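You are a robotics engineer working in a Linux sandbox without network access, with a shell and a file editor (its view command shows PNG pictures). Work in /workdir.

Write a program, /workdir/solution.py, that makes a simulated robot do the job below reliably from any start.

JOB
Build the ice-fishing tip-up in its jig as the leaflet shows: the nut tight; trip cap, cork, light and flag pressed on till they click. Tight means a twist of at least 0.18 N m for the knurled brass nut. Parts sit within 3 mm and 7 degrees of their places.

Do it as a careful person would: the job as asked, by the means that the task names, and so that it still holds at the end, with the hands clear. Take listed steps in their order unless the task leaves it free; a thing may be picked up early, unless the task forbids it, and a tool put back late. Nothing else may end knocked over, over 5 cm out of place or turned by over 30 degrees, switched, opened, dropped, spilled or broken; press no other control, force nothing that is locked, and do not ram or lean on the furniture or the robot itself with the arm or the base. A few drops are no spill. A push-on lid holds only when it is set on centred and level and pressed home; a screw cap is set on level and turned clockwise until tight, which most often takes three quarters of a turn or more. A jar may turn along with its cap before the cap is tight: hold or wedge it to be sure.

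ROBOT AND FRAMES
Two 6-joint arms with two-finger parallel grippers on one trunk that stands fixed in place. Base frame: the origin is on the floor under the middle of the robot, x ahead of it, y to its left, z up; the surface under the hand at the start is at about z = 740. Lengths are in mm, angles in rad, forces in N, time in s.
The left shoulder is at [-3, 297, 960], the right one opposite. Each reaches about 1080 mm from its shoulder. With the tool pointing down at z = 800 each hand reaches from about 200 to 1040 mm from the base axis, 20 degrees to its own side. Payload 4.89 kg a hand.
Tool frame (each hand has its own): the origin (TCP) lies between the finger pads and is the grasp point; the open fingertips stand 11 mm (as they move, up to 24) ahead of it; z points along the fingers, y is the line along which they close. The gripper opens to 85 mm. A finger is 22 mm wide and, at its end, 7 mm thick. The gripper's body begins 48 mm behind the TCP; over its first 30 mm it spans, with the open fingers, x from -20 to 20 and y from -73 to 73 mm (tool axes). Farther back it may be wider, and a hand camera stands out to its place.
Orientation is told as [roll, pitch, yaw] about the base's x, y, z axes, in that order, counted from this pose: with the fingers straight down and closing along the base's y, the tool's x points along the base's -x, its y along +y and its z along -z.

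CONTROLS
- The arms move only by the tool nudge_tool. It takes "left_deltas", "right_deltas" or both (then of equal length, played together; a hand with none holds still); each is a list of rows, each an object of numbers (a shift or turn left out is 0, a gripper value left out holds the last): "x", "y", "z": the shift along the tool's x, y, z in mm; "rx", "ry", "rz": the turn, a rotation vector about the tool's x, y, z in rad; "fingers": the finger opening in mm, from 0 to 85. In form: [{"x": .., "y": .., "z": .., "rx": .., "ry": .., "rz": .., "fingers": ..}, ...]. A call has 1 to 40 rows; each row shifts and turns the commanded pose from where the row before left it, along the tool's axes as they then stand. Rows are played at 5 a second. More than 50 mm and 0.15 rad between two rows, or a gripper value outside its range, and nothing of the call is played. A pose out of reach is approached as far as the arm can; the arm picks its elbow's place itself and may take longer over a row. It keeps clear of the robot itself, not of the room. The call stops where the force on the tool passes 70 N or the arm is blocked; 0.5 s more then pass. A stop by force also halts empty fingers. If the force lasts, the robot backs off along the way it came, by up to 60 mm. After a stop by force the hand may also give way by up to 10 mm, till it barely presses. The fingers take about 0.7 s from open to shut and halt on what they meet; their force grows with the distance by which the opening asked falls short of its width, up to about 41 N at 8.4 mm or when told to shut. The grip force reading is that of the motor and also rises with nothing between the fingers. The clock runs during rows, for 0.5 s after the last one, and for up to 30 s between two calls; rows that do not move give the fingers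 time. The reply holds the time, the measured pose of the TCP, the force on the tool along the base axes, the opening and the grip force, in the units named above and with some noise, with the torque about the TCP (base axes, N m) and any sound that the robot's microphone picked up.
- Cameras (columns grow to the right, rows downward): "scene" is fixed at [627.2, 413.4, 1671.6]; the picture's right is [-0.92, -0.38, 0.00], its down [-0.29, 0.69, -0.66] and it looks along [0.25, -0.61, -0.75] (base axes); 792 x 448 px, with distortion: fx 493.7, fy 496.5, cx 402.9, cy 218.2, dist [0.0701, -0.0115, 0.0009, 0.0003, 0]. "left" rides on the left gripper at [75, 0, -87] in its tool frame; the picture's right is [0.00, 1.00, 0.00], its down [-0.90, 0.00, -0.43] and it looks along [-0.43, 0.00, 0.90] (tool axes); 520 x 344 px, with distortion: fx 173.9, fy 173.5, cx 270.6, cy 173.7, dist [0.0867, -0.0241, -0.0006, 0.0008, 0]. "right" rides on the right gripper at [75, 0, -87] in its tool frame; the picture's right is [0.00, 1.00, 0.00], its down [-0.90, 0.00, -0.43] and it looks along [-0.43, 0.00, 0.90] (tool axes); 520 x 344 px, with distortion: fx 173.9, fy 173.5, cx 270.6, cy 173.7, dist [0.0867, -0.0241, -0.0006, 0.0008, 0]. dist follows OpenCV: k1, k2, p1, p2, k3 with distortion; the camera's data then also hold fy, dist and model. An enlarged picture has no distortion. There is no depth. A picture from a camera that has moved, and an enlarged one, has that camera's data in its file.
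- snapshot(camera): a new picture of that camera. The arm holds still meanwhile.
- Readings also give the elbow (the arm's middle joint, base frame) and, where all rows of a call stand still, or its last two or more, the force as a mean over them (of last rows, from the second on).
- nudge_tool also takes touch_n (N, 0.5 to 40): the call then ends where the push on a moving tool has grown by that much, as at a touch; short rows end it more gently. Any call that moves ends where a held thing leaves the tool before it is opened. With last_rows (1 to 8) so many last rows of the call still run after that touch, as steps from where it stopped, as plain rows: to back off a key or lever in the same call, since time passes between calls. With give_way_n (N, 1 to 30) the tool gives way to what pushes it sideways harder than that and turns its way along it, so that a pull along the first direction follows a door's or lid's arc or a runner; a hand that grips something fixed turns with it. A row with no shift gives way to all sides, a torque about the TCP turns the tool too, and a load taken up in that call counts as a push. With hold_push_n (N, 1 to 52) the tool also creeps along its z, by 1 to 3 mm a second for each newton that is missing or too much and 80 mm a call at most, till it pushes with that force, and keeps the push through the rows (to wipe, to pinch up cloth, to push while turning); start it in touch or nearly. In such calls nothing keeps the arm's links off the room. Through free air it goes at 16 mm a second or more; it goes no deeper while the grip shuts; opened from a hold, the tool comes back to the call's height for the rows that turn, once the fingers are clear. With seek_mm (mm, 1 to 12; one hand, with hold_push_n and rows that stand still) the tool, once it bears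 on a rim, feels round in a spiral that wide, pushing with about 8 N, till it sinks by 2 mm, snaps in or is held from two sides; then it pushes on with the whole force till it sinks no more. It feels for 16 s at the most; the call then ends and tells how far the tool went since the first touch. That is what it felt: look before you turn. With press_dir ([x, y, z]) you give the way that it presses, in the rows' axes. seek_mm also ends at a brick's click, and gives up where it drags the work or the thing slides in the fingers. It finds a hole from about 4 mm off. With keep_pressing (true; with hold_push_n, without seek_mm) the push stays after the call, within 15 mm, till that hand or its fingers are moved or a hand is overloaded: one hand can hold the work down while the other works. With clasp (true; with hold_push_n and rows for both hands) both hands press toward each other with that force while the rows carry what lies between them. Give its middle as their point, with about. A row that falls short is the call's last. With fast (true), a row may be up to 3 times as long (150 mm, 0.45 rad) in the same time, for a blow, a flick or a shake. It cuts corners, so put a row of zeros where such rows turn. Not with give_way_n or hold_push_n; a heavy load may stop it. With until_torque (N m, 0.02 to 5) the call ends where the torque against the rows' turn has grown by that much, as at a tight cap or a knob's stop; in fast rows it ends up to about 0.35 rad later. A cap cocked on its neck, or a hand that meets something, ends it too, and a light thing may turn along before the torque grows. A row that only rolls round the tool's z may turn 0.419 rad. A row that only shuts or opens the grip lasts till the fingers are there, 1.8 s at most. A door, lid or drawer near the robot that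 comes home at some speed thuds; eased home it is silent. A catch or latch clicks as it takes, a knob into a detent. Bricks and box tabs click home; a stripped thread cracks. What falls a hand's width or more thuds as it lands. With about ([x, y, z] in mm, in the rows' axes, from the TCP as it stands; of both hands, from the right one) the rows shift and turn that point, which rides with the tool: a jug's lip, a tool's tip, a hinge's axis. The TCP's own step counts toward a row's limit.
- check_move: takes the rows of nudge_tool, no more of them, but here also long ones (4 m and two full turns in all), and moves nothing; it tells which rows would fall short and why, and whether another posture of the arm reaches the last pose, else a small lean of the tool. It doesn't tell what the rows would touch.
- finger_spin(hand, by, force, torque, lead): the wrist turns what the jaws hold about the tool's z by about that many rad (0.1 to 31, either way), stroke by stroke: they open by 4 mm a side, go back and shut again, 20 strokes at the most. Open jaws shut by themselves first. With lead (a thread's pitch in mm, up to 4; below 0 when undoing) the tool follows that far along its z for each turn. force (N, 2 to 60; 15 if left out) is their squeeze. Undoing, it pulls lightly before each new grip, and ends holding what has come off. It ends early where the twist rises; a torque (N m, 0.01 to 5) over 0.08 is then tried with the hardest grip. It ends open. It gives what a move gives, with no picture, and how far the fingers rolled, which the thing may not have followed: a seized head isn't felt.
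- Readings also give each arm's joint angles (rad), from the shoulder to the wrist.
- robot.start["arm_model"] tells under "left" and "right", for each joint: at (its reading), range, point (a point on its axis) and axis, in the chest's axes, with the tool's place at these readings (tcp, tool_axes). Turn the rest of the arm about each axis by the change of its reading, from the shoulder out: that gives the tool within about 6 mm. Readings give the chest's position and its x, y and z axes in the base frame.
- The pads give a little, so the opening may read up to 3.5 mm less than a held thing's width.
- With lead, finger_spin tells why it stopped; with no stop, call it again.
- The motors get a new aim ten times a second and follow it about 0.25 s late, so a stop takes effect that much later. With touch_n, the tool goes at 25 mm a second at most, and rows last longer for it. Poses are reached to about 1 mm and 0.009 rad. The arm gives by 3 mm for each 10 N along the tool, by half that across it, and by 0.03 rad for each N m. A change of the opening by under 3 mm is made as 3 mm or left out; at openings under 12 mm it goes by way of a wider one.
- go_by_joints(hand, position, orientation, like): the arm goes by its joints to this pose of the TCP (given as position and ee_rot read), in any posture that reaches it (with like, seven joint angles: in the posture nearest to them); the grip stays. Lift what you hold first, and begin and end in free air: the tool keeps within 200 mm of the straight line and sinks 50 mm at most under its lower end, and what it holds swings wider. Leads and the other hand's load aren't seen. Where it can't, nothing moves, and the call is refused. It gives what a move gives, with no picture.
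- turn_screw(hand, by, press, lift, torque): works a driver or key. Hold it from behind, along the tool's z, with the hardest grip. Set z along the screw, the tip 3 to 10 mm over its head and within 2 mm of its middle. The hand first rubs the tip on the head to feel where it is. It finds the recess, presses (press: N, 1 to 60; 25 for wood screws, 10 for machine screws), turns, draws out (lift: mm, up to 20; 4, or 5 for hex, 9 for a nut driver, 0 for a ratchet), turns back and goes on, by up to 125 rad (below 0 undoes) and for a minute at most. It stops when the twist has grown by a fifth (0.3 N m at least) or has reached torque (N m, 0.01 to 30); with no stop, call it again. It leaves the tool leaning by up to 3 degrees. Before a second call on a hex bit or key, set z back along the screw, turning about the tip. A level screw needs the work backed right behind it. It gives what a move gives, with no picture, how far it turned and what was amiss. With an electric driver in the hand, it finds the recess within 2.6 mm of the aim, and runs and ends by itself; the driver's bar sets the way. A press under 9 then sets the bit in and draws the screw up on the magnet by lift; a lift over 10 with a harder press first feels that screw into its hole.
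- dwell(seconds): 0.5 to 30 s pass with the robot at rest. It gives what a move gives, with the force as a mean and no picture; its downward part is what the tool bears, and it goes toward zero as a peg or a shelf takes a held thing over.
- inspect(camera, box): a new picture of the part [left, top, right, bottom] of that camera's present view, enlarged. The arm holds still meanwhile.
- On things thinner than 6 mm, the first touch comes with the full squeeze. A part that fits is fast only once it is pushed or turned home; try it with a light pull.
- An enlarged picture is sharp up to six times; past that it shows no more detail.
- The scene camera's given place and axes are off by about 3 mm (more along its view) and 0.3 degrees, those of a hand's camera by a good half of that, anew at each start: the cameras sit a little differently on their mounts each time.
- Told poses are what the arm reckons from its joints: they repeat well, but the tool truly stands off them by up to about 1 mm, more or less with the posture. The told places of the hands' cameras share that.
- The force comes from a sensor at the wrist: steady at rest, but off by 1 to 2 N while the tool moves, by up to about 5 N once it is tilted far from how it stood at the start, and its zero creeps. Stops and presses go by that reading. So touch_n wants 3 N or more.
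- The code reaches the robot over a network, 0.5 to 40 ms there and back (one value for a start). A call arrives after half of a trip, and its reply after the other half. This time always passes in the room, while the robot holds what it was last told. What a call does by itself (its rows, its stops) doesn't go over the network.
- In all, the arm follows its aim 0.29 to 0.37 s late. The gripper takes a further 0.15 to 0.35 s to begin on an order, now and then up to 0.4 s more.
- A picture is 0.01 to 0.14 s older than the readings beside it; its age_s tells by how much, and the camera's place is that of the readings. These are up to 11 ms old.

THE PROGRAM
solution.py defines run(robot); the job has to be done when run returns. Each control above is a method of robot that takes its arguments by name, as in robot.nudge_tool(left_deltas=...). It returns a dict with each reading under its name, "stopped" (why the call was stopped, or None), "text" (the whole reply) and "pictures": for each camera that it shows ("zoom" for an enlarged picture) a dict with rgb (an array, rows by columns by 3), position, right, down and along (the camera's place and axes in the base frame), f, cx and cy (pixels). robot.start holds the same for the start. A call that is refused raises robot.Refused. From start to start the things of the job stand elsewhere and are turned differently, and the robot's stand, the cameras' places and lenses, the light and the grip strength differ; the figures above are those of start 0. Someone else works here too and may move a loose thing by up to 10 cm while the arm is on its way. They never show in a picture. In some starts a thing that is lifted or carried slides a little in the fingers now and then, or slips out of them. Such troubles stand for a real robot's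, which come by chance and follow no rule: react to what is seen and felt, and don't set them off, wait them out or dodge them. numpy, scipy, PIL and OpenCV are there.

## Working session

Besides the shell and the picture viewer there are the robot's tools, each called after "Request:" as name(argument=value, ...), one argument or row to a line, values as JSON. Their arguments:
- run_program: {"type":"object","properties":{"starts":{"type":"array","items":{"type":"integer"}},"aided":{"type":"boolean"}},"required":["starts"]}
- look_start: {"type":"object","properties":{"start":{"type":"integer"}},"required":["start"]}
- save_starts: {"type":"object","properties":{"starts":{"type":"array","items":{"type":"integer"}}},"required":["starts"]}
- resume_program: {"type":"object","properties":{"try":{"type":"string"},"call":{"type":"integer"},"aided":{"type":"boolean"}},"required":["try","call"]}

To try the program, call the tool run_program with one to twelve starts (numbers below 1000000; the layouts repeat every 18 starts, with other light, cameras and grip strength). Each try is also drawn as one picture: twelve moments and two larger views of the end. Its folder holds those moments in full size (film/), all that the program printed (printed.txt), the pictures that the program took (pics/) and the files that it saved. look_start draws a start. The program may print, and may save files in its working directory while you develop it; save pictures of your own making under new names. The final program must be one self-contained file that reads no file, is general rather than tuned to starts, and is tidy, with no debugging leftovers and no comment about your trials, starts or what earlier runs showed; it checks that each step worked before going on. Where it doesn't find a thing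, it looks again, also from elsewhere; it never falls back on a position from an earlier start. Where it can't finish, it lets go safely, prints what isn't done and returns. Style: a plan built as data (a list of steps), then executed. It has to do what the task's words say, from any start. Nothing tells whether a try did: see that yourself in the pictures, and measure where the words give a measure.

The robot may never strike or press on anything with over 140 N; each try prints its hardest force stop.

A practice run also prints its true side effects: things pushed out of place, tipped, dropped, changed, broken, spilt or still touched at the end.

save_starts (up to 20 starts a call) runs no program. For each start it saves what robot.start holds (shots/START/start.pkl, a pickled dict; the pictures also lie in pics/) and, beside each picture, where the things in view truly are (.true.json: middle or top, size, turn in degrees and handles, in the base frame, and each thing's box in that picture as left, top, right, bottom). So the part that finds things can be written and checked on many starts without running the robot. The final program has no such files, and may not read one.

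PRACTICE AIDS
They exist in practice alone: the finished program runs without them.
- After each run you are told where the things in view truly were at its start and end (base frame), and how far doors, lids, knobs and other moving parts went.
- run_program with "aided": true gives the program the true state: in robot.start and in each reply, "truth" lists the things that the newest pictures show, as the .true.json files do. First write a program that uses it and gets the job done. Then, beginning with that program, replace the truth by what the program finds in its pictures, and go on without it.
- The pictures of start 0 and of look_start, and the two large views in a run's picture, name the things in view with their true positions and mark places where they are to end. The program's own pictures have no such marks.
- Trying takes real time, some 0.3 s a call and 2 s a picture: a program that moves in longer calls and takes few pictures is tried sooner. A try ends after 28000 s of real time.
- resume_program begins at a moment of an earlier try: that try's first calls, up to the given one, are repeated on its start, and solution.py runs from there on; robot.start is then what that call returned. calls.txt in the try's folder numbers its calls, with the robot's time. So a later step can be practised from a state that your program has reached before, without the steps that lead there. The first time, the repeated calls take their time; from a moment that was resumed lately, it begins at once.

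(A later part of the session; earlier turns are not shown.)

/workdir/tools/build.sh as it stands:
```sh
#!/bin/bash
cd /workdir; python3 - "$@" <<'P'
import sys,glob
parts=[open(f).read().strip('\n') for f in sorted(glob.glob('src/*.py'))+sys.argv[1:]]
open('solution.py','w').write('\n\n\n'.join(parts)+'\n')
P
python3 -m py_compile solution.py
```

Request:
run_program(
  starts=[408,409,410,411,412,413,414,415,416,417,418,419],
)

```text
start 408: the program ran to its end; ended at 1107 s after 428 calls; force stops 0; side effects: none; picture: runs/040_start408/film.png
truly, at the start (base frame, mm): spool shaft middle [910.0, -460.0, 824.0], turned -90.0 degrees; line spool middle [858.0, -679.0, 758.0], turned -139.0 degrees; red drag washer middle [870.0, 10.0, 756.0], turned -90.0 degrees; black guide tube middle [694.0, -262.0, 758.0], turned 168.0 degrees; pale cross stick middle [654.0, 31.0, 750.0], turned -101.0 degrees; orange flag stick middle [759.0, -158.0, 750.0], turned -95.0 degrees; steel top washer middle [870.0, 65.0, 756.0], turned -90.0 degrees; knurled brass nut middle [710.0, -460.0, 747.0], turned 125.0 degrees; black trip cap middle [968.0, -371.0, 749.0], turned -58.0 degrees; red signal flag middle [959.0, -592.0, 746.0], turned 167.0 degrees; green strike light middle [879.0, -322.0, 754.0], turned -5.0 degrees; hook cork middle [874.0, -596.0, 749.0], turned -165.0 degrees
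truly, at the end (base frame, mm): spool shaft middle [890.0, -235.0, 825.0], turned -92.0 degrees; line spool middle [891.0, -235.0, 793.0], turned -112.0 degrees; red drag washer middle [890.0, -235.0, 813.0], turned 145.0 degrees; black guide tube middle [890.0, -235.0, 833.0], turned 165.0 degrees; pale cross stick middle [890.0, -235.0, 861.0], turned -90.0 degrees; orange flag stick middle [890.0, -235.0, 861.0], turned -180.0 degrees; steel top washer middle [890.0, -235.0, 873.0], turned -180.0 degrees; knurled brass nut middle [890.0, -235.0, 882.0], turned 72.0 degrees; black trip cap middle [890.0, -235.0, 904.0], turned -2.0 degrees; red signal flag middle [766.0, -236.0, 921.0], turned -179.0 degrees; green strike light middle [995.0, -235.0, 881.0], turned 152.0 degrees; hook cork middle [952.0, -235.0, 875.0], turned -172.0 degrees
Setback: the green strike light has moved.
The tip-up is built.

start 409: the program ran to its end; ended at 1427 s after 467 calls; force stops 0; side effects: none; picture: runs/040_start409/film.png
truly, at the start (base frame, mm): spool shaft middle [910.0, -460.0, 824.0], turned -90.0 degrees; line spool middle [750.0, -497.0, 758.0], turned 88.0 degrees; red drag washer middle [870.0, 10.0, 756.0], turned -90.0 degrees; black guide tube middle [751.0, -343.0, 758.0], turned 116.0 degrees; pale cross stick middle [712.0, 28.0, 750.0], turned -88.0 degrees; orange flag stick middle [798.0, 70.0, 750.0], turned 105.0 degrees; steel top washer middle [870.0, 65.0, 756.0], turned -90.0 degrees; knurled brass nut middle [836.0, -561.0, 747.0], turned 122.0 degrees; black trip cap middle [826.0, -670.0, 749.0], turned 141.0 degrees; red signal flag middle [810.0, -333.0, 749.0], turned -92.0 degrees; green strike light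 middle [959.0, -506.0, 749.0], turned -64.0 degrees; hook cork middle [822.0, -615.0, 749.0], turned -54.0 degrees
truly, at the end (base frame, mm): spool shaft middle [890.0, -235.0, 825.0], turned -92.0 degrees; line spool middle [890.0, -235.0, 793.0], turned -126.0 degrees; red drag washer middle [890.0, -235.0, 813.0], turned -156.0 degrees; black guide tube middle [890.0, -234.0, 833.0], turned 114.0 degrees; pale cross stick middle [890.0, -235.0, 861.0], turned 90.0 degrees; orange flag stick middle [890.0, -235.0, 861.0], turned 180.0 degrees; steel top washer middle [890.0, -235.0, 873.0], turned -179.0 degrees; knurled brass nut middle [890.0, -235.0, 882.0], turned 94.0 degrees; black trip cap middle [890.0, -235.0, 904.0], turned -179.0 degrees; red signal flag middle [766.0, -235.0, 921.0], turned -179.0 degrees; green strike light middle [995.0, -235.0, 881.0], turned -178.0 degrees; hook cork middle [952.0, -235.0, 875.0], turned 27.0 degrees
Setback: the knurled brass nut wasn't grasped.
The tip-up is built.

start 410: the program ran to its end; ended at 1214 s after 471 calls; force stops 0; side effects: none; picture: runs/040_start410/film.png
truly, at the start (base frame, mm): spool shaft middle [910.0, -560.0, 824.0], turned -90.0 degrees; line spool middle [811.0, -600.0, 758.0], turned -5.0 degrees; red drag washer middle [870.0, -90.0, 756.0], turned -90.0 degrees; black guide tube middle [650.0, -544.0, 758.0], turned -85.0 degrees; pale cross stick middle [719.0, -113.0, 750.0], turned -120.0 degrees; orange flag stick middle [1030.0, -189.0, 750.0], turned 88.0 degrees; steel top washer middle [870.0, -35.0, 756.0], turned -90.0 degrees; knurled brass nut middle [967.0, -666.0, 747.0], turned -168.0 degrees; black trip cap middle [674.0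, -614.0, 749.0], turned -162.0 degrees; red signal flag middle [827.0, -438.0, 748.0], turned 9.0 degrees; green strike light middle [950.0, -557.0, 749.0], turned 57.0 degrees; hook cork middle [843.0, -493.0, 749.0], turned -107.0 degrees
truly, at the end (base frame, mm): spool shaft middle [890.0, -335.0, 825.0], turned -92.0 degrees; line spool middle [890.0, -335.0, 793.0], turned -66.0 degrees; red drag washer middle [890.0, -335.0, 813.0], turned 102.0 degrees; black guide tube middle [889.0, -335.0, 833.0], turned -58.0 degrees; pale cross stick middle [890.0, -335.0, 861.0], turned 90.0 degrees; orange flag stick middle [890.0, -335.0, 861.0], turned -180.0 degrees; steel top washer middle [890.0, -335.0, 873.0], turned -165.0 degrees; knurled brass nut middle [890.0, -335.0, 882.0], turned -179.0 degrees; black trip cap middle [890.0, -335.0, 904.0], turned -180.0 degrees; red signal flag middle [765.0, -336.0, 921.0], turned -179.0 degrees; green strike light middle [995.0, -335.0, 881.0], turned 177.0 degrees; hook cork middle [952.0, -335.0, 875.0], turned -173.0 degrees
The tip-up is built.

start 411: the program ran to its end; ended at 1140 s after 439 calls; force stops 0; side effects: none; picture: runs/040_start411/film.png
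truly, at the start (base frame, mm): spool shaft middle [910.0, -460.0, 824.0], turned -90.0 degrees; line spool middle [976.0, -315.0, 758.0], turned 3.0 degrees; red drag washer middle [870.0, 10.0, 756.0], turned -90.0 degrees; black guide tube middle [826.0, -471.0, 758.0], turned 157.0 degrees; pale cross stick middle [734.0, -221.0, 750.0], turned -84.0 degrees; orange flag stick middle [798.0, 50.0, 750.0], turned 89.0 degrees; steel top washer middle [870.0, 65.0, 756.0], turned -90.0 degrees; knurled brass nut middle [1001.0, -597.0, 747.0], turned 61.0 degrees; black trip cap middle [656.0, -151.0, 749.0], turned 21.0 degrees; red signal flag middle [978.0, -624.0, 746.0], turned -9.0 degrees; green strike light middle [951.0, -509.0, 749.0], turned 39.0 degrees; hook cork middle [839.0, -531.0, 749.0], turned -165.0 degrees
truly, at the end (base frame, mm): spool shaft middle [890.0, -235.0, 825.0], turned -93.0 degrees; line spool middle [890.0, -234.0, 793.0], turned 76.0 degrees; red drag washer middle [890.0, -235.0, 813.0], turned -102.0 degrees; black guide tube middle [890.0, -235.0, 833.0], turned 159.0 degrees; pale cross stick middle [890.0, -235.0, 861.0], turned 90.0 degrees; orange flag stick middle [890.0, -235.0, 861.0], turned -180.0 degrees; steel top washer middle [890.0, -235.0, 873.0], turned 180.0 degrees; knurled brass nut middle [890.0, -235.0, 882.0], turned 76.0 degrees; black trip cap middle [890.0, -235.0, 904.0], turned 0.0 degrees; red signal flag middle [765.0, -235.0, 921.0], turned -179.0 degrees; green strike light middle [995.0, -235.0, 882.0], turned 179.0 degrees; hook cork middle [952.0, -235.0, 875.0], turned -77.0 degrees
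Setback: the part has slipped out on the way.
The tip-up is built.

start 412: the program ran to its end; ended at 1048 s after 430 calls; force stops 0; side effects: none; picture: runs/040_start412/film.png
truly, at the start (base frame, mm): spool shaft middle [910.0, -510.0, 824.0], turned -90.0 degrees; line spool middle [836.0, -740.0, 758.0], turned -91.0 degrees; red drag washer middle [870.0, -40.0, 756.0], turned -90.0 degrees; black guide tube middle [811.0, -507.0, 758.0], turned -57.0 degrees; pale cross stick middle [683.0, -171.0, 750.0], turned 108.0 degrees; orange flag stick middle [800.0, -250.0, 750.0], turned 104.0 degrees; steel top washer middle [870.0, 17.0, 756.0], turned -86.0 degrees; knurled brass nut middle [673.0, -359.0, 747.0], turned -95.0 degrees; black trip cap middle [670.0, -506.0, 749.0], turned 76.0 degrees; red signal flag middle [823.0, -400.0, 748.0], turned 78.0 degrees; green strike light middle [807.0, -449.0, 749.0], turned -7.0 degrees; hook cork middle [852.0, -574.0, 749.0], turned -66.0 degrees
truly, at the end (base frame, mm): spool shaft middle [890.0, -285.0, 825.0], turned -93.0 degrees; line spool middle [890.0, -285.0, 793.0], turned -63.0 degrees; red drag washer middle [890.0, -286.0, 813.0], turned 117.0 degrees; black guide tube middle [890.0, -285.0, 833.0], turned -30.0 degrees; pale cross stick middle [891.0, -285.0, 861.0], turned 90.0 degrees; orange flag stick middle [891.0, -285.0, 861.0], turned -180.0 degrees; steel top washer middle [891.0, -285.0, 873.0], turned 173.0 degrees; knurled brass nut middle [890.0, -285.0, 882.0], turned -107.0 degrees; black trip cap middle [890.0, -285.0, 904.0], turned -179.0 degrees; red signal flag middle [766.0, -285.0, 921.0], turned 180.0 degrees; green strike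 light middle [996.0, -285.0, 881.0], turned 177.0 degrees; hook cork middle [953.0, -285.0, 875.0], turned -99.0 degrees
The tip-up is built.

start 413: the program ran to its end; ended at 1064 s after 450 calls; force stops 0; side effects: none; picture: runs/040_start413/film.png
truly, at the start (base frame, mm): spool shaft middle [910.0, -510.0, 824.0], turned -90.0 degrees; line spool middle [960.0, -757.0, 758.0], turned 70.0 degrees; red drag washer middle [870.0, -40.0, 756.0], turned -90.0 degrees; black guide tube middle [808.0, -693.0, 758.0], turned -148.0 degrees; pale cross stick middle [751.0, -155.0, 750.0], turned 107.0 degrees; orange flag stick middle [649.0, -145.0, 750.0], turned 97.0 degrees; steel top washer middle [870.0, 11.0, 756.0], turned -93.0 degrees; knurled brass nut middle [972.0, -573.0, 747.0], turned 73.0 degrees; black trip cap middle [827.0, -506.0, 749.0], turned -102.0 degrees; red signal flag middle [723.0, -618.0, 746.0], turned 33.0 degrees; green strike light middle [799.0, -593.0, 749.0], turned -19.0 degrees; hook cork middle [800.0, -306.0, 749.0], turned 40.0 degrees
truly, at the end (base frame, mm): spool shaft middle [890.0, -285.0, 825.0], turned -93.0 degrees; line spool middle [890.0, -285.0, 793.0], turned 97.0 degrees; red drag washer middle [889.0, -285.0, 813.0], turned 174.0 degrees; black guide tube middle [889.0, -285.0, 833.0], turned -124.0 degrees; pale cross stick middle [889.0, -285.0, 861.0], turned -90.0 degrees; orange flag stick middle [889.0, -285.0, 861.0], turned -180.0 degrees; steel top washer middle [889.0, -285.0, 873.0], turned 169.0 degrees; knurled brass nut middle [889.0, -285.0, 882.0], turned -25.0 degrees; black trip cap middle [889.0, -285.0, 904.0], turned 0.0 degrees; red signal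 flag middle [764.0, -285.0, 920.0], turned -179.0 degrees; green strike light middle [994.0, -285.0, 882.0], turned -9.0 degrees; hook cork middle [951.0, -285.0, 875.0], turned 44.0 degrees
Setback: the green strike light has moved.
The tip-up is built.

start 414: the program ran to its end; ended at 1425 s after 582 calls; force stops 0; side effects: none; picture: runs/040_start414/film.png
truly, at the start (base frame, mm): spool shaft middle [910.0, -460.0, 824.0], turned -90.0 degrees; line spool middle [983.0, -267.0, 758.0], turned -64.0 degrees; red drag washer middle [870.0, 10.0, 756.0], turned -90.0 degrees; black guide tube middle [778.0, -403.0, 758.0], turned -75.0 degrees; pale cross stick middle [664.0, -103.0, 750.0], turned 100.0 degrees; orange flag stick middle [798.0, -26.0, 750.0], turned 76.0 degrees; steel top washer middle [870.0, 65.0, 756.0], turned -90.0 degrees; knurled brass nut middle [976.0, -386.0, 747.0], turned -80.0 degrees; black trip cap middle [956.0, -677.0, 749.0], turned 109.0 degrees; red signal flag middle [886.0, -724.0, 746.0], turned -23.0 degrees; green strike light middle [672.0, -324.0, 749.0], turned -155.0 degrees; hook cork middle [755.0, -338.0, 749.0], turned 11.0 degrees
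truly, at the end (base frame, mm): spool shaft middle [889.0, -235.0, 825.0], turned -92.0 degrees; line spool middle [890.0, -235.0, 793.0], turned -146.0 degrees; red drag washer middle [890.0, -235.0, 813.0], turned -156.0 degrees; black guide tube middle [889.0, -236.0, 833.0], turned -48.0 degrees; pale cross stick middle [889.0, -235.0, 861.0], turned 90.0 degrees; orange flag stick middle [889.0, -235.0, 861.0], turned -180.0 degrees; steel top washer middle [889.0, -235.0, 873.0], turned 174.0 degrees; knurled brass nut middle [889.0, -235.0, 882.0], turned -123.0 degrees; black trip cap middle [889.0, -235.0, 904.0], turned -178.0 degrees; red signal flag middle [764.0, -236.0, 920.0], turned -178.0 degrees; green strike light middle [994.0, -235.0, 882.0], turned -172.0 degrees; hook cork middle [951.0, -235.0, 876.0], turned -83.0 degrees
Setback: there is no way to take the orange flag stick.
The tip-up is built.

start 415: the program ran to its end; ended at 1054 s after 427 calls; force stops 0; side effects: none; picture: runs/040_start415/film.png
truly, at the start (base frame, mm): spool shaft middle [910.0, -460.0, 824.0], turned -90.0 degrees; line spool middle [975.0, -147.0, 758.0], turned -72.0 degrees; red drag washer middle [870.0, 10.0, 756.0], turned -90.0 degrees; black guide tube middle [833.0, -438.0, 758.0], turned -7.0 degrees; pale cross stick middle [700.0, 35.0, 750.0], turned 70.0 degrees; orange flag stick middle [782.0, 69.0, 750.0], turned 90.0 degrees; steel top washer middle [870.0, 65.0, 756.0], turned -90.0 degrees; knurled brass nut middle [742.0, -513.0, 747.0], turned 40.0 degrees; black trip cap middle [650.0, -625.0, 749.0], turned 95.0 degrees; red signal flag middle [704.0, -613.0, 750.0], turned -78.0 degrees; green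 strike light middle [866.0, -306.0, 754.0], turned -5.0 degrees; hook cork middle [977.0, -369.0, 749.0], turned 153.0 degrees
truly, at the end (base frame, mm): spool shaft middle [890.0, -235.0, 825.0], turned -93.0 degrees; line spool middle [890.0, -235.0, 793.0], turned -150.0 degrees; red drag washer middle [889.0, -235.0, 813.0], turned -129.0 degrees; black guide tube middle [890.0, -235.0, 833.0], turned 19.0 degrees; pale cross stick middle [890.0, -235.0, 861.0], turned -90.0 degrees; orange flag stick middle [890.0, -235.0, 861.0], turned 180.0 degrees; steel top washer middle [890.0, -235.0, 873.0], turned -180.0 degrees; knurled brass nut middle [889.0, -235.0, 882.0], turned 26.0 degrees; black trip cap middle [889.0, -235.0, 904.0], turned 0.0 degrees; red signal flag middle [765.0, -235.0, 920.0], turned 180.0 degrees; green strike light middle [995.0, -236.0, 882.0], turned 152.0 degrees; hook cork middle [952.0, -236.0, 875.0], turned -178.0 degrees
The tip-up is built.

start 416: the program ran to its end; ended at 1310 s after 519 calls; force stops 0; side effects: none; picture: runs/040_start416/film.png
truly, at the start (base frame, mm): spool shaft middle [910.0, -460.0, 824.0], turned -90.0 degrees; line spool middle [667.0, -564.0, 758.0], turned 9.0 degrees; red drag washer middle [870.0, 10.0, 756.0], turned -90.0 degrees; black guide tube middle [783.0, -583.0, 758.0], turned 165.0 degrees; pale cross stick middle [961.0, -50.0, 750.0], turned -84.0 degrees; orange flag stick middle [772.0, 4.0, 750.0], turned 89.0 degrees; steel top washer middle [870.0, 65.0, 756.0], turned -90.0 degrees; knurled brass nut middle [772.0, -318.0, 747.0], turned -90.0 degrees; black trip cap middle [950.0, -400.0, 749.0], turned 161.0 degrees; red signal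 flag middle [774.0, -419.0, 746.0], turned -116.0 degrees; green strike light middle [745.0, -544.0, 749.0], turned -179.0 degrees; hook cork middle [958.0, -283.0, 749.0], turned 24.0 degrees
truly, at the end (base frame, mm): spool shaft middle [891.0, -235.0, 825.0], turned -91.0 degrees; line spool middle [891.0, -234.0, 793.0], turned 158.0 degrees; red drag washer middle [890.0, -235.0, 813.0], turned -102.0 degrees; black guide tube middle [891.0, -235.0, 833.0], turned -165.0 degrees; pale cross stick middle [890.0, -235.0, 861.0], turned -90.0 degrees; orange flag stick middle [891.0, -235.0, 861.0], turned 180.0 degrees; steel top washer middle [891.0, -235.0, 873.0], turned 179.0 degrees; knurled brass nut middle [891.0, -235.0, 882.0], turned -37.0 degrees; black trip cap middle [891.0, -235.0, 904.0], turned 180.0 degrees; red signal flag middle [766.0, -235.0, 922.0], turned -179.0 degrees; green strike light middle [996.0, -235.0, 881.0], turned -153.0 degrees; hook cork middle [953.0, -235.0, 875.0], turned -117.0 degrees
Setback: the pale cross stick has slipped out.
Setback: the black trip cap has moved.
The tip-up is built.

start 417: the program ran to its end; ended at 1023 s after 433 calls; force stops 0; side effects: none; picture: runs/040_start417/film.png
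truly, at the start (base frame, mm): spool shaft middle [910.0, -460.0, 824.0], turned -90.0 degrees; line spool middle [706.0, -604.0, 758.0], turned 113.0 degrees; red drag washer middle [870.0, 10.0, 756.0], turned -90.0 degrees; black guide tube middle [728.0, -181.0, 758.0], turned -142.0 degrees; pale cross stick middle [683.0, 133.0, 750.0], turned 66.0 degrees; orange flag stick middle [783.0, 23.0, 750.0], turned -93.0 degrees; steel top washer middle [869.0, 56.0, 756.0], turned -90.0 degrees; knurled brass nut middle [845.0, -442.0, 747.0], turned -146.0 degrees; black trip cap middle [795.0, -246.0, 749.0], turned -175.0 degrees; red signal flag middle [980.0, -663.0, 746.0], turned -21.0 degrees; green strike light middle [866.0, -626.0, 749.0], turned 66.0 degrees; hook cork middle [643.0, -307.0, 749.0], turned 168.0 degrees
truly, at the end (base frame, mm): spool shaft middle [890.0, -235.0, 825.0], turned -93.0 degrees; line spool middle [890.0, -234.0, 793.0], turned -97.0 degrees; red drag washer middle [890.0, -235.0, 813.0], turned -154.0 degrees; black guide tube middle [889.0, -235.0, 833.0], turned -144.0 degrees; pale cross stick middle [890.0, -235.0, 861.0], turned -90.0 degrees; orange flag stick middle [890.0, -235.0, 861.0], turned 180.0 degrees; steel top washer middle [890.0, -235.0, 873.0], turned -166.0 degrees; knurled brass nut middle [889.0, -235.0, 882.0], turned -153.0 degrees; black trip cap middle [889.0, -235.0, 904.0], turned 179.0 degrees; red signal flag middle [765.0, -235.0, 920.0], turned 179.0 degrees; green strike light middle [995.0, -235.0, 882.0], turned 155.0 degrees; hook cork middle [952.0, -235.0, 875.0], turned 159.0 degrees
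The tip-up is built.

start 418: the program ran to its end; ended at 1228 s after 483 calls; force stops 0; side effects: none; picture: runs/040_start418/film.png
truly, at the start (base frame, mm): spool shaft middle [910.0, -510.0, 824.0], turned -90.0 degrees; line spool middle [779.0, -445.0, 758.0], turned -78.0 degrees; red drag washer middle [870.0, -40.0, 756.0], turned -90.0 degrees; black guide tube middle [808.0, -542.0, 758.0], turned -161.0 degrees; pale cross stick middle [662.0, -73.0, 750.0], turned -100.0 degrees; orange flag stick middle [814.0, -3.0, 750.0], turned -92.0 degrees; steel top washer middle [870.0, 15.0, 756.0], turned -90.0 degrees; knurled brass nut middle [984.0, -400.0, 747.0], turned -24.0 degrees; black trip cap middle [652.0, -591.0, 749.0], turned 53.0 degrees; red signal flag middle [735.0, -612.0, 746.0], turned 67.0 degrees; green strike light middle [790.0, -343.0, 749.0], turned 93.0 degrees; hook cork middle [725.0, -297.0, 749.0], turned 32.0 degrees
truly, at the end (base frame, mm): spool shaft middle [889.0, -285.0, 825.0], turned -92.0 degrees; line spool middle [889.0, -284.0, 793.0], turned 70.0 degrees; red drag washer middle [890.0, -285.0, 813.0], turned -155.0 degrees; black guide tube middle [889.0, -285.0, 833.0], turned -133.0 degrees; pale cross stick middle [889.0, -285.0, 861.0], turned -90.0 degrees; orange flag stick middle [890.0, -285.0, 861.0], turned -180.0 degrees; steel top washer middle [889.0, -285.0, 873.0], turned 168.0 degrees; knurled brass nut middle [889.0, -285.0, 882.0], turned -60.0 degrees; black trip cap middle [889.0, -285.0, 904.0], turned -180.0 degrees; red signal flag middle [764.0, -285.0, 920.0], turned -180.0 degrees; green strike light middle [994.0, -285.0, 882.0], turned 152.0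 degrees; hook cork middle [951.0, -285.0, 876.0], turned -162.0 degrees
Setback: there is no free way for the arm.
The tip-up is built.

start 419: the program ran to its end; ended at 1006 s after 405 calls; force stops 0; side effects: none; picture: runs/040_start419/film.png
truly, at the start (base frame, mm): spool shaft middle [910.0, -460.0, 824.0], turned -90.0 degrees; line spool middle [780.0, -513.0, 758.0], turned 164.0 degrees; red drag washer middle [870.0, 10.0, 756.0], turned -90.0 degrees; black guide tube middle [849.0, -637.0, 758.0], turned -11.0 degrees; pale cross stick middle [735.0, 94.0, 750.0], turned 107.0 degrees; orange flag stick middle [1009.0, -127.0, 750.0], turned -108.0 degrees; steel top washer middle [870.0, 65.0, 756.0], turned -90.0 degrees; knurled brass nut middle [986.0, -568.0, 747.0], turned -88.0 degrees; black trip cap middle [708.0, -596.0, 749.0], turned -133.0 degrees; red signal flag middle [805.0, -663.0, 746.0], turned 2.0 degrees; green strike light middle [802.0, -606.0, 749.0], turned 29.0 degrees; hook cork middle [703.0, -377.0, 749.0], turned -140.0 degrees
truly, at the end (base frame, mm): spool shaft middle [890.0, -235.0, 825.0], turned -92.0 degrees; line spool middle [889.0, -236.0, 793.0], turned -49.0 degrees; red drag washer middle [889.0, -235.0, 813.0], turned -161.0 degrees; black guide tube middle [889.0, -234.0, 833.0], turned 15.0 degrees; pale cross stick middle [890.0, -235.0, 861.0], turned -90.0 degrees; orange flag stick middle [890.0, -235.0, 861.0], turned -180.0 degrees; steel top washer middle [890.0, -235.0, 873.0], turned 180.0 degrees; knurled brass nut middle [889.0, -235.0, 882.0], turned -116.0 degrees; black trip cap middle [889.0, -235.0, 904.0], turned 180.0 degrees; red signal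 flag middle [764.0, -235.0, 920.0], turned 179.0 degrees; green strike light middle [994.0, -234.0, 882.0], turned 152.0 degrees; hook cork middle [951.0, -235.0, 875.0], turned 164.0 degrees
The tip-up is built.
```

View /workdir/runs/040_start416/film.png

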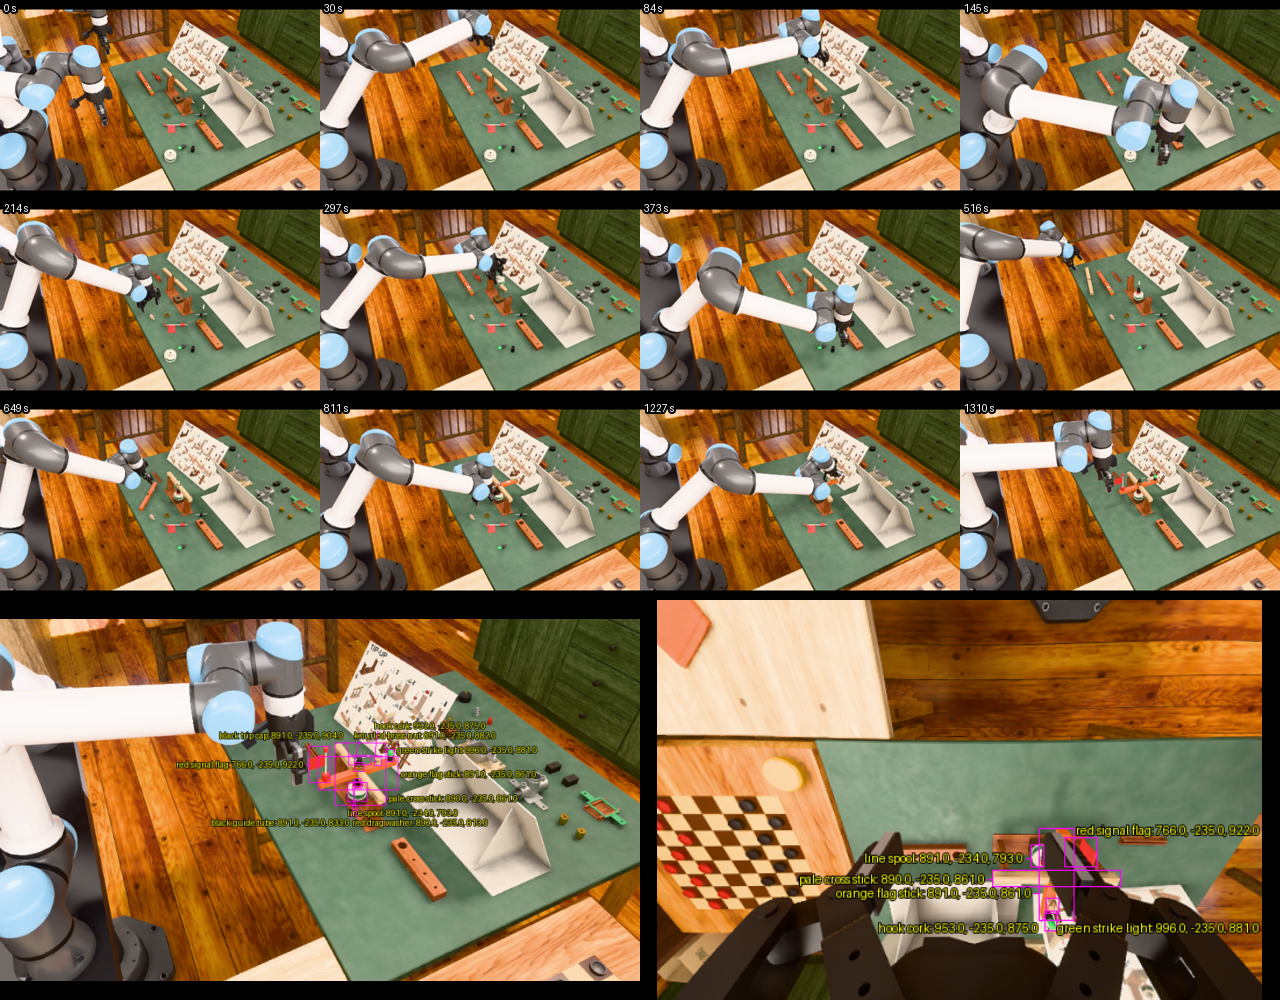

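```bash
cd /workdir && ls runs/040_start414 | head; cat runs/040_start414/printed.txt; head -5 runs/040_start414/calls.txt; ls runs/040_start414/pics | wc -l
```

```text
calls.txt
film
film.png
pics
printed.txt
solution.py
Setback: there is no way to take the orange flag stick.
The tip-up is built.
1 1.3 s nudge_tool
2 4.8 s nudge_tool
3 8.4 s nudge_tool
4 8.4 s inspect
5 11.3 s nudge_tool
352
```

```bash
cd /workdir && bash tools/build.sh exp/debug.py && cat tools/lg.sh
```

```text
#!/bin/bash
grep -vE "^  [0-9]+  n[0-9]+( f[1-9][0-9]*)?  t=[0-9]+ p=\[[^]]*\] F=\[[^]]*\] w=[0-9.]+ *$" /workdir/runs/$1/log.txt | sed -E "s/'touch_n'/T/; s/  +/ /g" | cut -c1-${2:-300}
```

Request:
run_program(
  starts=[414,418,420,421,422,423,424,425,438,439,440,441],
  aided=true,
)

```text
start 414: the program ran to its end; ended at 1147 s after 437 calls; force stops 0; side effects: none; picture: runs/041_start414/film.png
truly, at the start (base frame, mm): spool shaft middle [910.0, -460.0, 824.0], turned -90.0 degrees; line spool middle [983.0, -267.0, 758.0], turned -64.0 degrees; red drag washer middle [870.0, 10.0, 756.0], turned -90.0 degrees; black guide tube middle [778.0, -403.0, 758.0], turned -75.0 degrees; pale cross stick middle [664.0, -103.0, 750.0], turned 100.0 degrees; orange flag stick middle [798.0, -26.0, 750.0], turned 76.0 degrees; steel top washer middle [870.0, 65.0, 756.0], turned -90.0 degrees; knurled brass nut middle [976.0, -386.0, 747.0], turned -80.0 degrees; black trip cap middle [956.0, -677.0, 749.0], turned 109.0 degrees; red signal flag middle [886.0, -724.0, 746.0], turned -23.0 degrees; green strike light middle [672.0, -324.0, 749.0], turned -155.0 degrees; hook cork middle [755.0, -338.0, 749.0], turned 11.0 degrees
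truly, at the end (base frame, mm): spool shaft middle [890.0, -235.0, 825.0], turned -92.0 degrees; line spool middle [889.0, -234.0, 793.0], turned -41.0 degrees; red drag washer middle [890.0, -235.0, 813.0], turned -154.0 degrees; black guide tube middle [889.0, -235.0, 833.0], turned -48.0 degrees; pale cross stick middle [890.0, -235.0, 861.0], turned 90.0 degrees; orange flag stick middle [890.0, -235.0, 861.0], turned -180.0 degrees; steel top washer middle [890.0, -235.0, 873.0], turned -180.0 degrees; knurled brass nut middle [889.0, -235.0, 882.0], turned 144.0 degrees; black trip cap middle [889.0, -235.0, 904.0], turned -177.0 degrees; red signal flag middle [765.0, -234.0, 920.0], turned 176.0 degrees; green strike light middle [995.0, -234.0, 882.0], turned -152.0 degrees; hook cork middle [952.0, -235.0, 875.0], turned -81.0 degrees
The red signal flag is fast, but seems to stand askew.
The tip-up is built.

start 418: the program ran to its end; ended at 1255 s after 473 calls; force stops 0; side effects: none; picture: runs/041_start418/film.png
truly, at the start (base frame, mm): spool shaft middle [910.0, -510.0, 824.0], turned -90.0 degrees; line spool middle [779.0, -445.0, 758.0], turned -78.0 degrees; red drag washer middle [870.0, -40.0, 756.0], turned -90.0 degrees; black guide tube middle [808.0, -542.0, 758.0], turned -161.0 degrees; pale cross stick middle [662.0, -73.0, 750.0], turned -100.0 degrees; orange flag stick middle [814.0, -3.0, 750.0], turned -92.0 degrees; steel top washer middle [870.0, 15.0, 756.0], turned -90.0 degrees; knurled brass nut middle [984.0, -400.0, 747.0], turned -24.0 degrees; black trip cap middle [652.0, -591.0, 749.0], turned 53.0 degrees; red signal flag middle [735.0, -612.0, 746.0], turned 67.0 degrees; green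 strike light middle [790.0, -343.0, 749.0], turned 93.0 degrees; hook cork middle [725.0, -297.0, 749.0], turned 32.0 degrees
truly, at the end (base frame, mm): spool shaft middle [889.0, -285.0, 825.0], turned -93.0 degrees; line spool middle [890.0, -285.0, 793.0], turned 158.0 degrees; red drag washer middle [889.0, -285.0, 813.0], turned -93.0 degrees; black guide tube middle [890.0, -286.0, 833.0], turned -164.0 degrees; pale cross stick middle [890.0, -285.0, 861.0], turned -90.0 degrees; orange flag stick middle [890.0, -285.0, 861.0], turned -180.0 degrees; steel top washer middle [890.0, -285.0, 873.0], turned 165.0 degrees; knurled brass nut middle [889.0, -285.0, 882.0], turned -107.0 degrees; black trip cap middle [889.0, -285.0, 904.0], turned 0.0 degrees; red signal flag middle [764.0, -286.0, 920.0], turned -178.0 degrees; green strike light middle [994.0, -285.0, 882.0], turned -153.0 degrees; hook cork middle [951.0, -285.0, 875.0], turned -160.0 degrees
Setback: the black trip cap has moved.
Setback: there is no free way for the arm.
The tip-up is built.

start 420: the program ran to its end; ended at 1215 s after 511 calls; force stops 0; side effects: none; picture: runs/041_start420/film.png
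truly, at the start (base frame, mm): spool shaft middle [910.0, -460.0, 824.0], turned -90.0 degrees; line spool middle [977.0, -455.0, 758.0], turned 70.0 degrees; red drag washer middle [870.0, 10.0, 756.0], turned -90.0 degrees; black guide tube middle [644.0, -475.0, 758.0], turned -150.0 degrees; pale cross stick middle [868.0, -81.0, 750.0], turned -174.0 degrees; orange flag stick middle [765.0, 88.0, 750.0], turned 108.0 degrees; steel top washer middle [870.0, 65.0, 756.0], turned -90.0 degrees; knurled brass nut middle [984.0, -641.0, 747.0], turned 33.0 degrees; black trip cap middle [783.0, -296.0, 749.0], turned -167.0 degrees; red signal flag middle [953.0, -671.0, 746.0], turned -160.0 degrees; green strike light middle [799.0, -678.0, 749.0], turned -50.0 degrees; hook cork middle [872.0, -299.0, 754.0], turned -178.0 degrees
truly, at the end (base frame, mm): spool shaft middle [890.0, -235.0, 825.0], turned -92.0 degrees; line spool middle [891.0, -235.0, 793.0], turned 10.0 degrees; red drag washer middle [890.0, -234.0, 813.0], turned -155.0 degrees; black guide tube middle [890.0, -234.0, 833.0], turned -123.0 degrees; pale cross stick middle [890.0, -235.0, 861.0], turned -90.0 degrees; orange flag stick middle [890.0, -235.0, 861.0], turned -180.0 degrees; steel top washer middle [890.0, -235.0, 873.0], turned -180.0 degrees; knurled brass nut middle [890.0, -235.0, 882.0], turned -22.0 degrees; black trip cap middle [890.0, -235.0, 904.0], turned -180.0 degrees; red signal flag middle [765.0, -236.0, 921.0], turned -179.0 degrees; green strike light middle [995.0, -234.0, 881.0], turned 171.0 degrees; hook cork middle [952.0, -235.0, 875.0], turned -173.0 degrees
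Setback: the part has slipped out on the way.
The tip-up is built.

start 421: the program ran to its end; ended at 1218 s after 490 calls; force stops 0; side effects: none; picture: runs/041_start421/film.png
truly, at the start (base frame, mm): spool shaft middle [969.0, -318.0, 824.0], turned -45.0 degrees; line spool middle [879.0, -131.0, 758.0], turned -12.0 degrees; red drag washer middle [608.0, -14.0, 756.0], turned -45.0 degrees; black guide tube middle [611.0, -325.0, 758.0], turned -37.0 degrees; pale cross stick middle [440.0, -21.0, 750.0], turned -51.0 degrees; orange flag stick middle [679.0, -160.0, 750.0], turned -81.0 degrees; steel top washer middle [579.0, 14.0, 756.0], turned -43.0 degrees; knurled brass nut middle [1009.0, -456.0, 747.0], turned 48.0 degrees; black trip cap middle [946.0, -263.0, 749.0], turned 13.0 degrees; red signal flag middle [896.0, -502.0, 746.0], turned 112.0 degrees; green strike light middle [1078.0, -483.0, 749.0], turned -107.0 degrees; hook cork middle [856.0, -357.0, 749.0], turned -166.0 degrees; tip-up leaflet middle [756.0, 158.0, 873.0], turned -47.0 degrees
truly, at the end (base frame, mm): line spool middle [796.0, -174.0, 793.0], turned 29.0 degrees; red drag washer middle [796.0, -174.0, 813.0], turned 15.0 degrees; black guide tube middle [795.0, -173.0, 833.0], turned -26.0 degrees; pale cross stick middle [795.0, -173.0, 861.0], turned -45.0 degrees; orange flag stick middle [795.0, -173.0, 861.0], turned -135.0 degrees; steel top washer middle [795.0, -173.0, 873.0], turned 19.0 degrees; knurled brass nut middle [795.0, -173.0, 882.0], turned 58.0 degrees; black trip cap middle [795.0, -173.0, 904.0], turned 45.0 degrees; red signal flag middle [707.0, -261.0, 921.0], turned -135.0 degrees; green strike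 light middle [870.0, -99.0, 881.0], turned 125.0 degrees; hook cork middle [839.0, -129.0, 875.0], turned 127.0 degrees
The tip-up is built.

start 422: the program ran to its end; ended at 1069 s after 443 calls; force stops 0; side effects: none; picture: runs/041_start422/film.png
truly, at the start (base frame, mm): spool shaft middle [910.0, -460.0, 824.0], turned -90.0 degrees; line spool middle [789.0, -154.0, 758.0], turned 142.0 degrees; red drag washer middle [870.0, 10.0, 756.0], turned -90.0 degrees; black guide tube middle [693.0, -399.0, 758.0], turned -24.0 degrees; pale cross stick middle [692.0, 13.0, 750.0], turned -99.0 degrees; orange flag stick middle [803.0, 77.0, 750.0], turned 98.0 degrees; steel top washer middle [870.0, 65.0, 756.0], turned -90.0 degrees; knurled brass nut middle [846.0, -651.0, 747.0], turned -170.0 degrees; black trip cap middle [975.0, -248.0, 749.0], turned -170.0 degrees; red signal flag middle [938.0, -687.0, 746.0], turned 131.0 degrees; green strike light middle [643.0, -538.0, 749.0], turned -65.0 degrees; hook cork middle [698.0, -305.0, 749.0], turned -155.0 degrees
truly, at the end (base frame, mm): spool shaft middle [890.0, -235.0, 825.0], turned -92.0 degrees; line spool middle [890.0, -234.0, 793.0], turned 140.0 degrees; red drag washer middle [889.0, -235.0, 813.0], turned -156.0 degrees; black guide tube middle [889.0, -234.0, 833.0], turned 3.0 degrees; pale cross stick middle [890.0, -235.0, 861.0], turned -90.0 degrees; orange flag stick middle [890.0, -235.0, 861.0], turned -180.0 degrees; steel top washer middle [890.0, -235.0, 873.0], turned 174.0 degrees; knurled brass nut middle [889.0, -235.0, 882.0], turned -174.0 degrees; black trip cap middle [889.0, -235.0, 904.0], turned -179.0 degrees; red signal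 flag middle [765.0, -236.0, 920.0], turned -178.0 degrees; green strike light middle [995.0, -235.0, 882.0], turned 170.0 degrees; hook cork middle [952.0, -235.0, 875.0], turned -170.0 degrees
Setback: the line spool has slipped out.
The tip-up is built.

start 423: the program ran to its end; ended at 1076 s after 391 calls; force stops 0; side effects: none; picture: runs/041_start423/film.png
truly, at the start (base frame, mm): spool shaft middle [910.0, -460.0, 824.0], turned -90.0 degrees; line spool middle [792.0, -639.0, 758.0], turned -168.0 degrees; red drag washer middle [870.0, 10.0, 756.0], turned -90.0 degrees; black guide tube middle [787.0, -458.0, 758.0], turned 163.0 degrees; pale cross stick middle [759.0, 148.0, 750.0], turned 64.0 degrees; orange flag stick middle [757.0, -140.0, 750.0], turned -101.0 degrees; steel top washer middle [870.0, 65.0, 756.0], turned -90.0 degrees; knurled brass nut middle [701.0, -408.0, 747.0], turned -134.0 degrees; black trip cap middle [851.0, -476.0, 749.0], turned -76.0 degrees; red signal flag middle [889.0, -700.0, 746.0], turned -6.0 degrees; green strike light middle [797.0, -356.0, 749.0], turned 162.0 degrees; hook cork middle [986.0, -640.0, 749.0], turned -176.0 degrees
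truly, at the end (base frame, mm): spool shaft middle [890.0, -235.0, 825.0], turned -91.0 degrees; line spool middle [890.0, -234.0, 793.0], turned 11.0 degrees; red drag washer middle [890.0, -235.0, 813.0], turned -88.0 degrees; black guide tube middle [890.0, -235.0, 833.0], turned -167.0 degrees; pale cross stick middle [890.0, -235.0, 861.0], turned 90.0 degrees; orange flag stick middle [890.0, -235.0, 861.0], turned 180.0 degrees; steel top washer middle [890.0, -235.0, 873.0], turned -180.0 degrees; knurled brass nut middle [890.0, -235.0, 882.0], turned -77.0 degrees; black trip cap middle [890.0, -235.0, 904.0], turned 1.0 degrees; red signal flag middle [765.0, -235.0, 921.0], turned -179.0 degrees; green strike light middle [995.0, -235.0, 881.0], turned -149.0 degrees; hook cork middle [952.0, -235.0, 875.0], turned -158.0 degrees
The tip-up is built.

start 424: the program ran to its end; ended at 1070 s after 439 calls; force stops 0; side effects: none; picture: runs/041_start424/film.png
truly, at the start (base frame, mm): spool shaft middle [910.0, -460.0, 824.0], turned -90.0 degrees; line spool middle [739.0, -193.0, 758.0], turned -77.0 degrees; red drag washer middle [870.0, 10.0, 756.0], turned -90.0 degrees; black guide tube middle [714.0, -412.0, 758.0], turned -100.0 degrees; pale cross stick middle [673.0, 53.0, 750.0], turned 96.0 degrees; orange flag stick middle [790.0, 139.0, 750.0], turned 95.0 degrees; steel top washer middle [870.0, 65.0, 756.0], turned -90.0 degrees; knurled brass nut middle [758.0, -345.0, 747.0], turned -125.0 degrees; black trip cap middle [814.0, -360.0, 749.0], turned 82.0 degrees; red signal flag middle [1006.0, -545.0, 748.0], turned 92.0 degrees; green strike light middle [791.0, -671.0, 749.0], turned -22.0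 degrees; hook cork middle [932.0, -354.0, 749.0], turned -102.0 degrees
truly, at the end (base frame, mm): spool shaft middle [890.0, -235.0, 825.0], turned -93.0 degrees; line spool middle [890.0, -235.0, 793.0], turned 40.0 degrees; red drag washer middle [890.0, -235.0, 813.0], turned -155.0 degrees; black guide tube middle [889.0, -235.0, 833.0], turned -74.0 degrees; pale cross stick middle [890.0, -235.0, 861.0], turned -90.0 degrees; orange flag stick middle [890.0, -235.0, 861.0], turned 180.0 degrees; steel top washer middle [890.0, -235.0, 873.0], turned -151.0 degrees; knurled brass nut middle [890.0, -235.0, 882.0], turned 164.0 degrees; black trip cap middle [889.0, -235.0, 904.0], turned -1.0 degrees; red signal flag middle [765.0, -235.0, 921.0], turned -178.0 degrees; green strike light middle [995.0, -235.0, 882.0], turned 177.0 degrees; hook cork middle [952.0, -235.0, 875.0], turned -114.0 degrees
The tip-up is built.

start 425: the program ran to its end; ended at 1100 s after 448 calls; force stops 0; side effects: none; picture: runs/041_start425/film.png
truly, at the start (base frame, mm): spool shaft middle [910.0, -560.0, 824.0], turned -90.0 degrees; line spool middle [771.0, -512.0, 758.0], turned -163.0 degrees; red drag washer middle [870.0, -90.0, 756.0], turned -90.0 degrees; black guide tube middle [678.0, -545.0, 758.0], turned 133.0 degrees; pale cross stick middle [703.0, -90.0, 750.0], turned -64.0 degrees; orange flag stick middle [941.0, -30.0, 750.0], turned 93.0 degrees; steel top washer middle [870.0, -35.0, 756.0], turned -90.0 degrees; knurled brass nut middle [714.0, -591.0, 747.0], turned 175.0 degrees; black trip cap middle [782.0, -270.0, 749.0], turned -45.0 degrees; red signal flag middle [841.0, -494.0, 746.0], turned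 -138.0 degrees; green strike light middle [751.0, -378.0, 749.0], turned -80.0 degrees; hook cork middle [689.0, -478.0, 749.0], turned -80.0 degrees
truly, at the end (base frame, mm): spool shaft middle [890.0, -335.0, 825.0], turned -92.0 degrees; line spool middle [890.0, -336.0, 793.0], turned 75.0 degrees; red drag washer middle [890.0, -335.0, 813.0], turned 175.0 degrees; black guide tube middle [890.0, -335.0, 833.0], turned 160.0 degrees; pale cross stick middle [890.0, -335.0, 861.0], turned -90.0 degrees; orange flag stick middle [890.0, -335.0, 861.0], turned -180.0 degrees; steel top washer middle [890.0, -335.0, 873.0], turned 166.0 degrees; knurled brass nut middle [890.0, -335.0, 882.0], turned 153.0 degrees; black trip cap middle [890.0, -335.0, 904.0], turned -2.0 degrees; red signal flag middle [766.0, -336.0, 921.0], turned -179.0 degrees; green strike light middle [995.0, -334.0, 881.0], turned -179.0 degrees; hook cork middle [952.0, -335.0, 875.0], turned -170.0 degrees
Setback: the knurled brass nut wasn't grasped.
The tip-up is built.

start 438: the program ran to its end; ended at 1144 s after 478 calls; force stops 0; side effects: none; picture: runs/041_start438/film.png
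truly, at the start (base frame, mm): spool shaft middle [910.0, -460.0, 824.0], turned -90.0 degrees; line spool middle [977.0, -455.0, 758.0], turned 70.0 degrees; red drag washer middle [870.0, 10.0, 756.0], turned -90.0 degrees; black guide tube middle [644.0, -475.0, 758.0], turned -150.0 degrees; pale cross stick middle [868.0, -81.0, 750.0], turned -174.0 degrees; orange flag stick middle [765.0, 88.0, 750.0], turned 108.0 degrees; steel top washer middle [870.0, 65.0, 756.0], turned -90.0 degrees; knurled brass nut middle [984.0, -641.0, 747.0], turned 33.0 degrees; black trip cap middle [783.0, -296.0, 749.0], turned -167.0 degrees; red signal flag middle [953.0, -671.0, 746.0], turned -160.0 degrees; green strike light middle [799.0, -678.0, 749.0], turned -50.0 degrees; hook cork middle [872.0, -299.0, 754.0], turned -178.0 degrees
truly, at the end (base frame, mm): spool shaft middle [890.0, -235.0, 825.0], turned -91.0 degrees; line spool middle [889.0, -235.0, 793.0], turned 69.0 degrees; red drag washer middle [890.0, -235.0, 813.0], turned 177.0 degrees; black guide tube middle [889.0, -235.0, 833.0], turned -123.0 degrees; pale cross stick middle [890.0, -235.0, 861.0], turned -90.0 degrees; orange flag stick middle [890.0, -235.0, 861.0], turned -180.0 degrees; steel top washer middle [890.0, -236.0, 873.0], turned 175.0 degrees; knurled brass nut middle [890.0, -235.0, 882.0], turned 55.0 degrees; black trip cap middle [890.0, -235.0, 904.0], turned -179.0 degrees; red signal flag middle [765.0, -236.0, 921.0], turned -178.0 degrees; green strike light middle [995.0, -235.0, 881.0], turned 171.0 degrees; hook cork middle [952.0, -235.0, 875.0], turned -166.0 degrees
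Setback: the knurled brass nut has slipped out.
Setback: the knurled brass nut wasn't grasped.
The tip-up is built.

start 439: the program ran to its end; ended at 1259 s after 513 calls; force stops 0; side effects: none; picture: runs/041_start439/film.png
truly, at the start (base frame, mm): spool shaft middle [969.0, -318.0, 824.0], turned -45.0 degrees; line spool middle [879.0, -131.0, 758.0], turned -12.0 degrees; red drag washer middle [608.0, -14.0, 756.0], turned -45.0 degrees; black guide tube middle [611.0, -325.0, 758.0], turned -37.0 degrees; pale cross stick middle [440.0, -21.0, 750.0], turned -51.0 degrees; orange flag stick middle [679.0, -160.0, 750.0], turned -81.0 degrees; steel top washer middle [579.0, 14.0, 756.0], turned -43.0 degrees; knurled brass nut middle [1009.0, -456.0, 747.0], turned 48.0 degrees; black trip cap middle [946.0, -263.0, 749.0], turned 13.0 degrees; red signal flag middle [896.0, -503.0, 746.0], turned 112.0 degrees; green strike light middle [1078.0, -483.0, 749.0], turned -107.0 degrees; hook cork middle [856.0, -357.0, 749.0], turned -166.0 degrees; tip-up leaflet middle [756.0, 157.0, 873.0], turned -47.0 degrees
truly, at the end (base frame, mm): line spool middle [796.0, -174.0, 793.0], turned 139.0 degrees; red drag washer middle [795.0, -174.0, 813.0], turned -32.0 degrees; black guide tube middle [795.0, -174.0, 833.0], turned -26.0 degrees; pale cross stick middle [795.0, -174.0, 861.0], turned -45.0 degrees; orange flag stick middle [795.0, -174.0, 861.0], turned -135.0 degrees; steel top washer middle [795.0, -174.0, 873.0], turned 19.0 degrees; knurled brass nut middle [795.0, -174.0, 882.0], turned 21.0 degrees; black trip cap middle [795.0, -174.0, 904.0], turned 46.0 degrees; red signal flag middle [707.0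, -263.0, 920.0], turned -135.0 degrees; green strike light middle [869.0, -99.0, 883.0], turned 129.0 degrees; hook cork middle [839.0, -130.0, 876.0], turned 160.0 degrees
Setback: the orange flag stick has moved.
The tip-up is built.

start 440: the program ran to its end; ended at 1049 s after 440 calls; force stops 0; side effects: none; picture: runs/041_start440/film.png
truly, at the start (base frame, mm): spool shaft middle [910.0, -460.0, 824.0], turned -90.0 degrees; line spool middle [789.0, -154.0, 758.0], turned 142.0 degrees; red drag washer middle [870.0, 10.0, 756.0], turned -90.0 degrees; black guide tube middle [693.0, -399.0, 758.0], turned -24.0 degrees; pale cross stick middle [692.0, 13.0, 750.0], turned -99.0 degrees; orange flag stick middle [803.0, 77.0, 750.0], turned 98.0 degrees; steel top washer middle [870.0, 65.0, 756.0], turned -90.0 degrees; knurled brass nut middle [846.0, -651.0, 747.0], turned -170.0 degrees; black trip cap middle [975.0, -248.0, 749.0], turned -170.0 degrees; red signal flag middle [938.0, -687.0, 746.0], turned 131.0 degrees; green strike light middle [643.0, -538.0, 749.0], turned -65.0 degrees; hook cork middle [698.0, -305.0, 749.0], turned -155.0 degrees
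truly, at the end (base frame, mm): spool shaft middle [891.0, -235.0, 825.0], turned -91.0 degrees; line spool middle [891.0, -234.0, 793.0], turned 141.0 degrees; red drag washer middle [890.0, -234.0, 813.0], turned -82.0 degrees; black guide tube middle [890.0, -235.0, 833.0], turned 3.0 degrees; pale cross stick middle [890.0, -235.0, 861.0], turned -90.0 degrees; orange flag stick middle [890.0, -235.0, 861.0], turned 180.0 degrees; steel top washer middle [890.0, -235.0, 873.0], turned -166.0 degrees; knurled brass nut middle [891.0, -235.0, 882.0], turned -121.0 degrees; black trip cap middle [891.0, -235.0, 904.0], turned 0.0 degrees; red signal flag middle [766.0, -235.0, 922.0], turned -178.0 degrees; green strike light middle [995.0, -235.0, 881.0], turned 169.0 degrees; hook cork middle [952.0, -235.0, 875.0], turned -158.0 degrees
Setback: the black trip cap wasn't grasped.
The tip-up is built.

start 441: the program ran to its end; ended at 963 s after 384 calls; force stops 0; side effects: none; picture: runs/041_start441/film.png
truly, at the start (base frame, mm): spool shaft middle [910.0, -460.0, 824.0], turned -90.0 degrees; line spool middle [792.0, -639.0, 758.0], turned -168.0 degrees; red drag washer middle [870.0, 10.0, 756.0], turned -90.0 degrees; black guide tube middle [787.0, -458.0, 758.0], turned 163.0 degrees; pale cross stick middle [759.0, 148.0, 750.0], turned 64.0 degrees; orange flag stick middle [757.0, -140.0, 750.0], turned -101.0 degrees; steel top washer middle [870.0, 65.0, 756.0], turned -90.0 degrees; knurled brass nut middle [701.0, -408.0, 747.0], turned -134.0 degrees; black trip cap middle [851.0, -476.0, 749.0], turned -76.0 degrees; red signal flag middle [889.0, -700.0, 746.0], turned -6.0 degrees; green strike light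 middle [797.0, -356.0, 749.0], turned 162.0 degrees; hook cork middle [986.0, -640.0, 749.0], turned -176.0 degrees
truly, at the end (base frame, mm): spool shaft middle [890.0, -235.0, 825.0], turned -93.0 degrees; line spool middle [890.0, -235.0, 793.0], turned 9.0 degrees; red drag washer middle [890.0, -236.0, 813.0], turned -157.0 degrees; black guide tube middle [890.0, -235.0, 833.0], turned -171.0 degrees; pale cross stick middle [890.0, -235.0, 861.0], turned 90.0 degrees; orange flag stick middle [890.0, -235.0, 861.0], turned 180.0 degrees; steel top washer middle [890.0, -235.0, 873.0], turned 176.0 degrees; knurled brass nut middle [890.0, -235.0, 882.0], turned -152.0 degrees; black trip cap middle [890.0, -235.0, 904.0], turned 0.0 degrees; red signal flag middle [766.0, -233.0, 921.0], turned 174.0 degrees; green strike light middle [995.0, -235.0, 881.0], turned -151.0 degrees; hook cork middle [952.0, -235.0, 875.0], turned -173.0 degrees
The red signal flag is fast, but seems to stand askew.
The tip-up is built.
```

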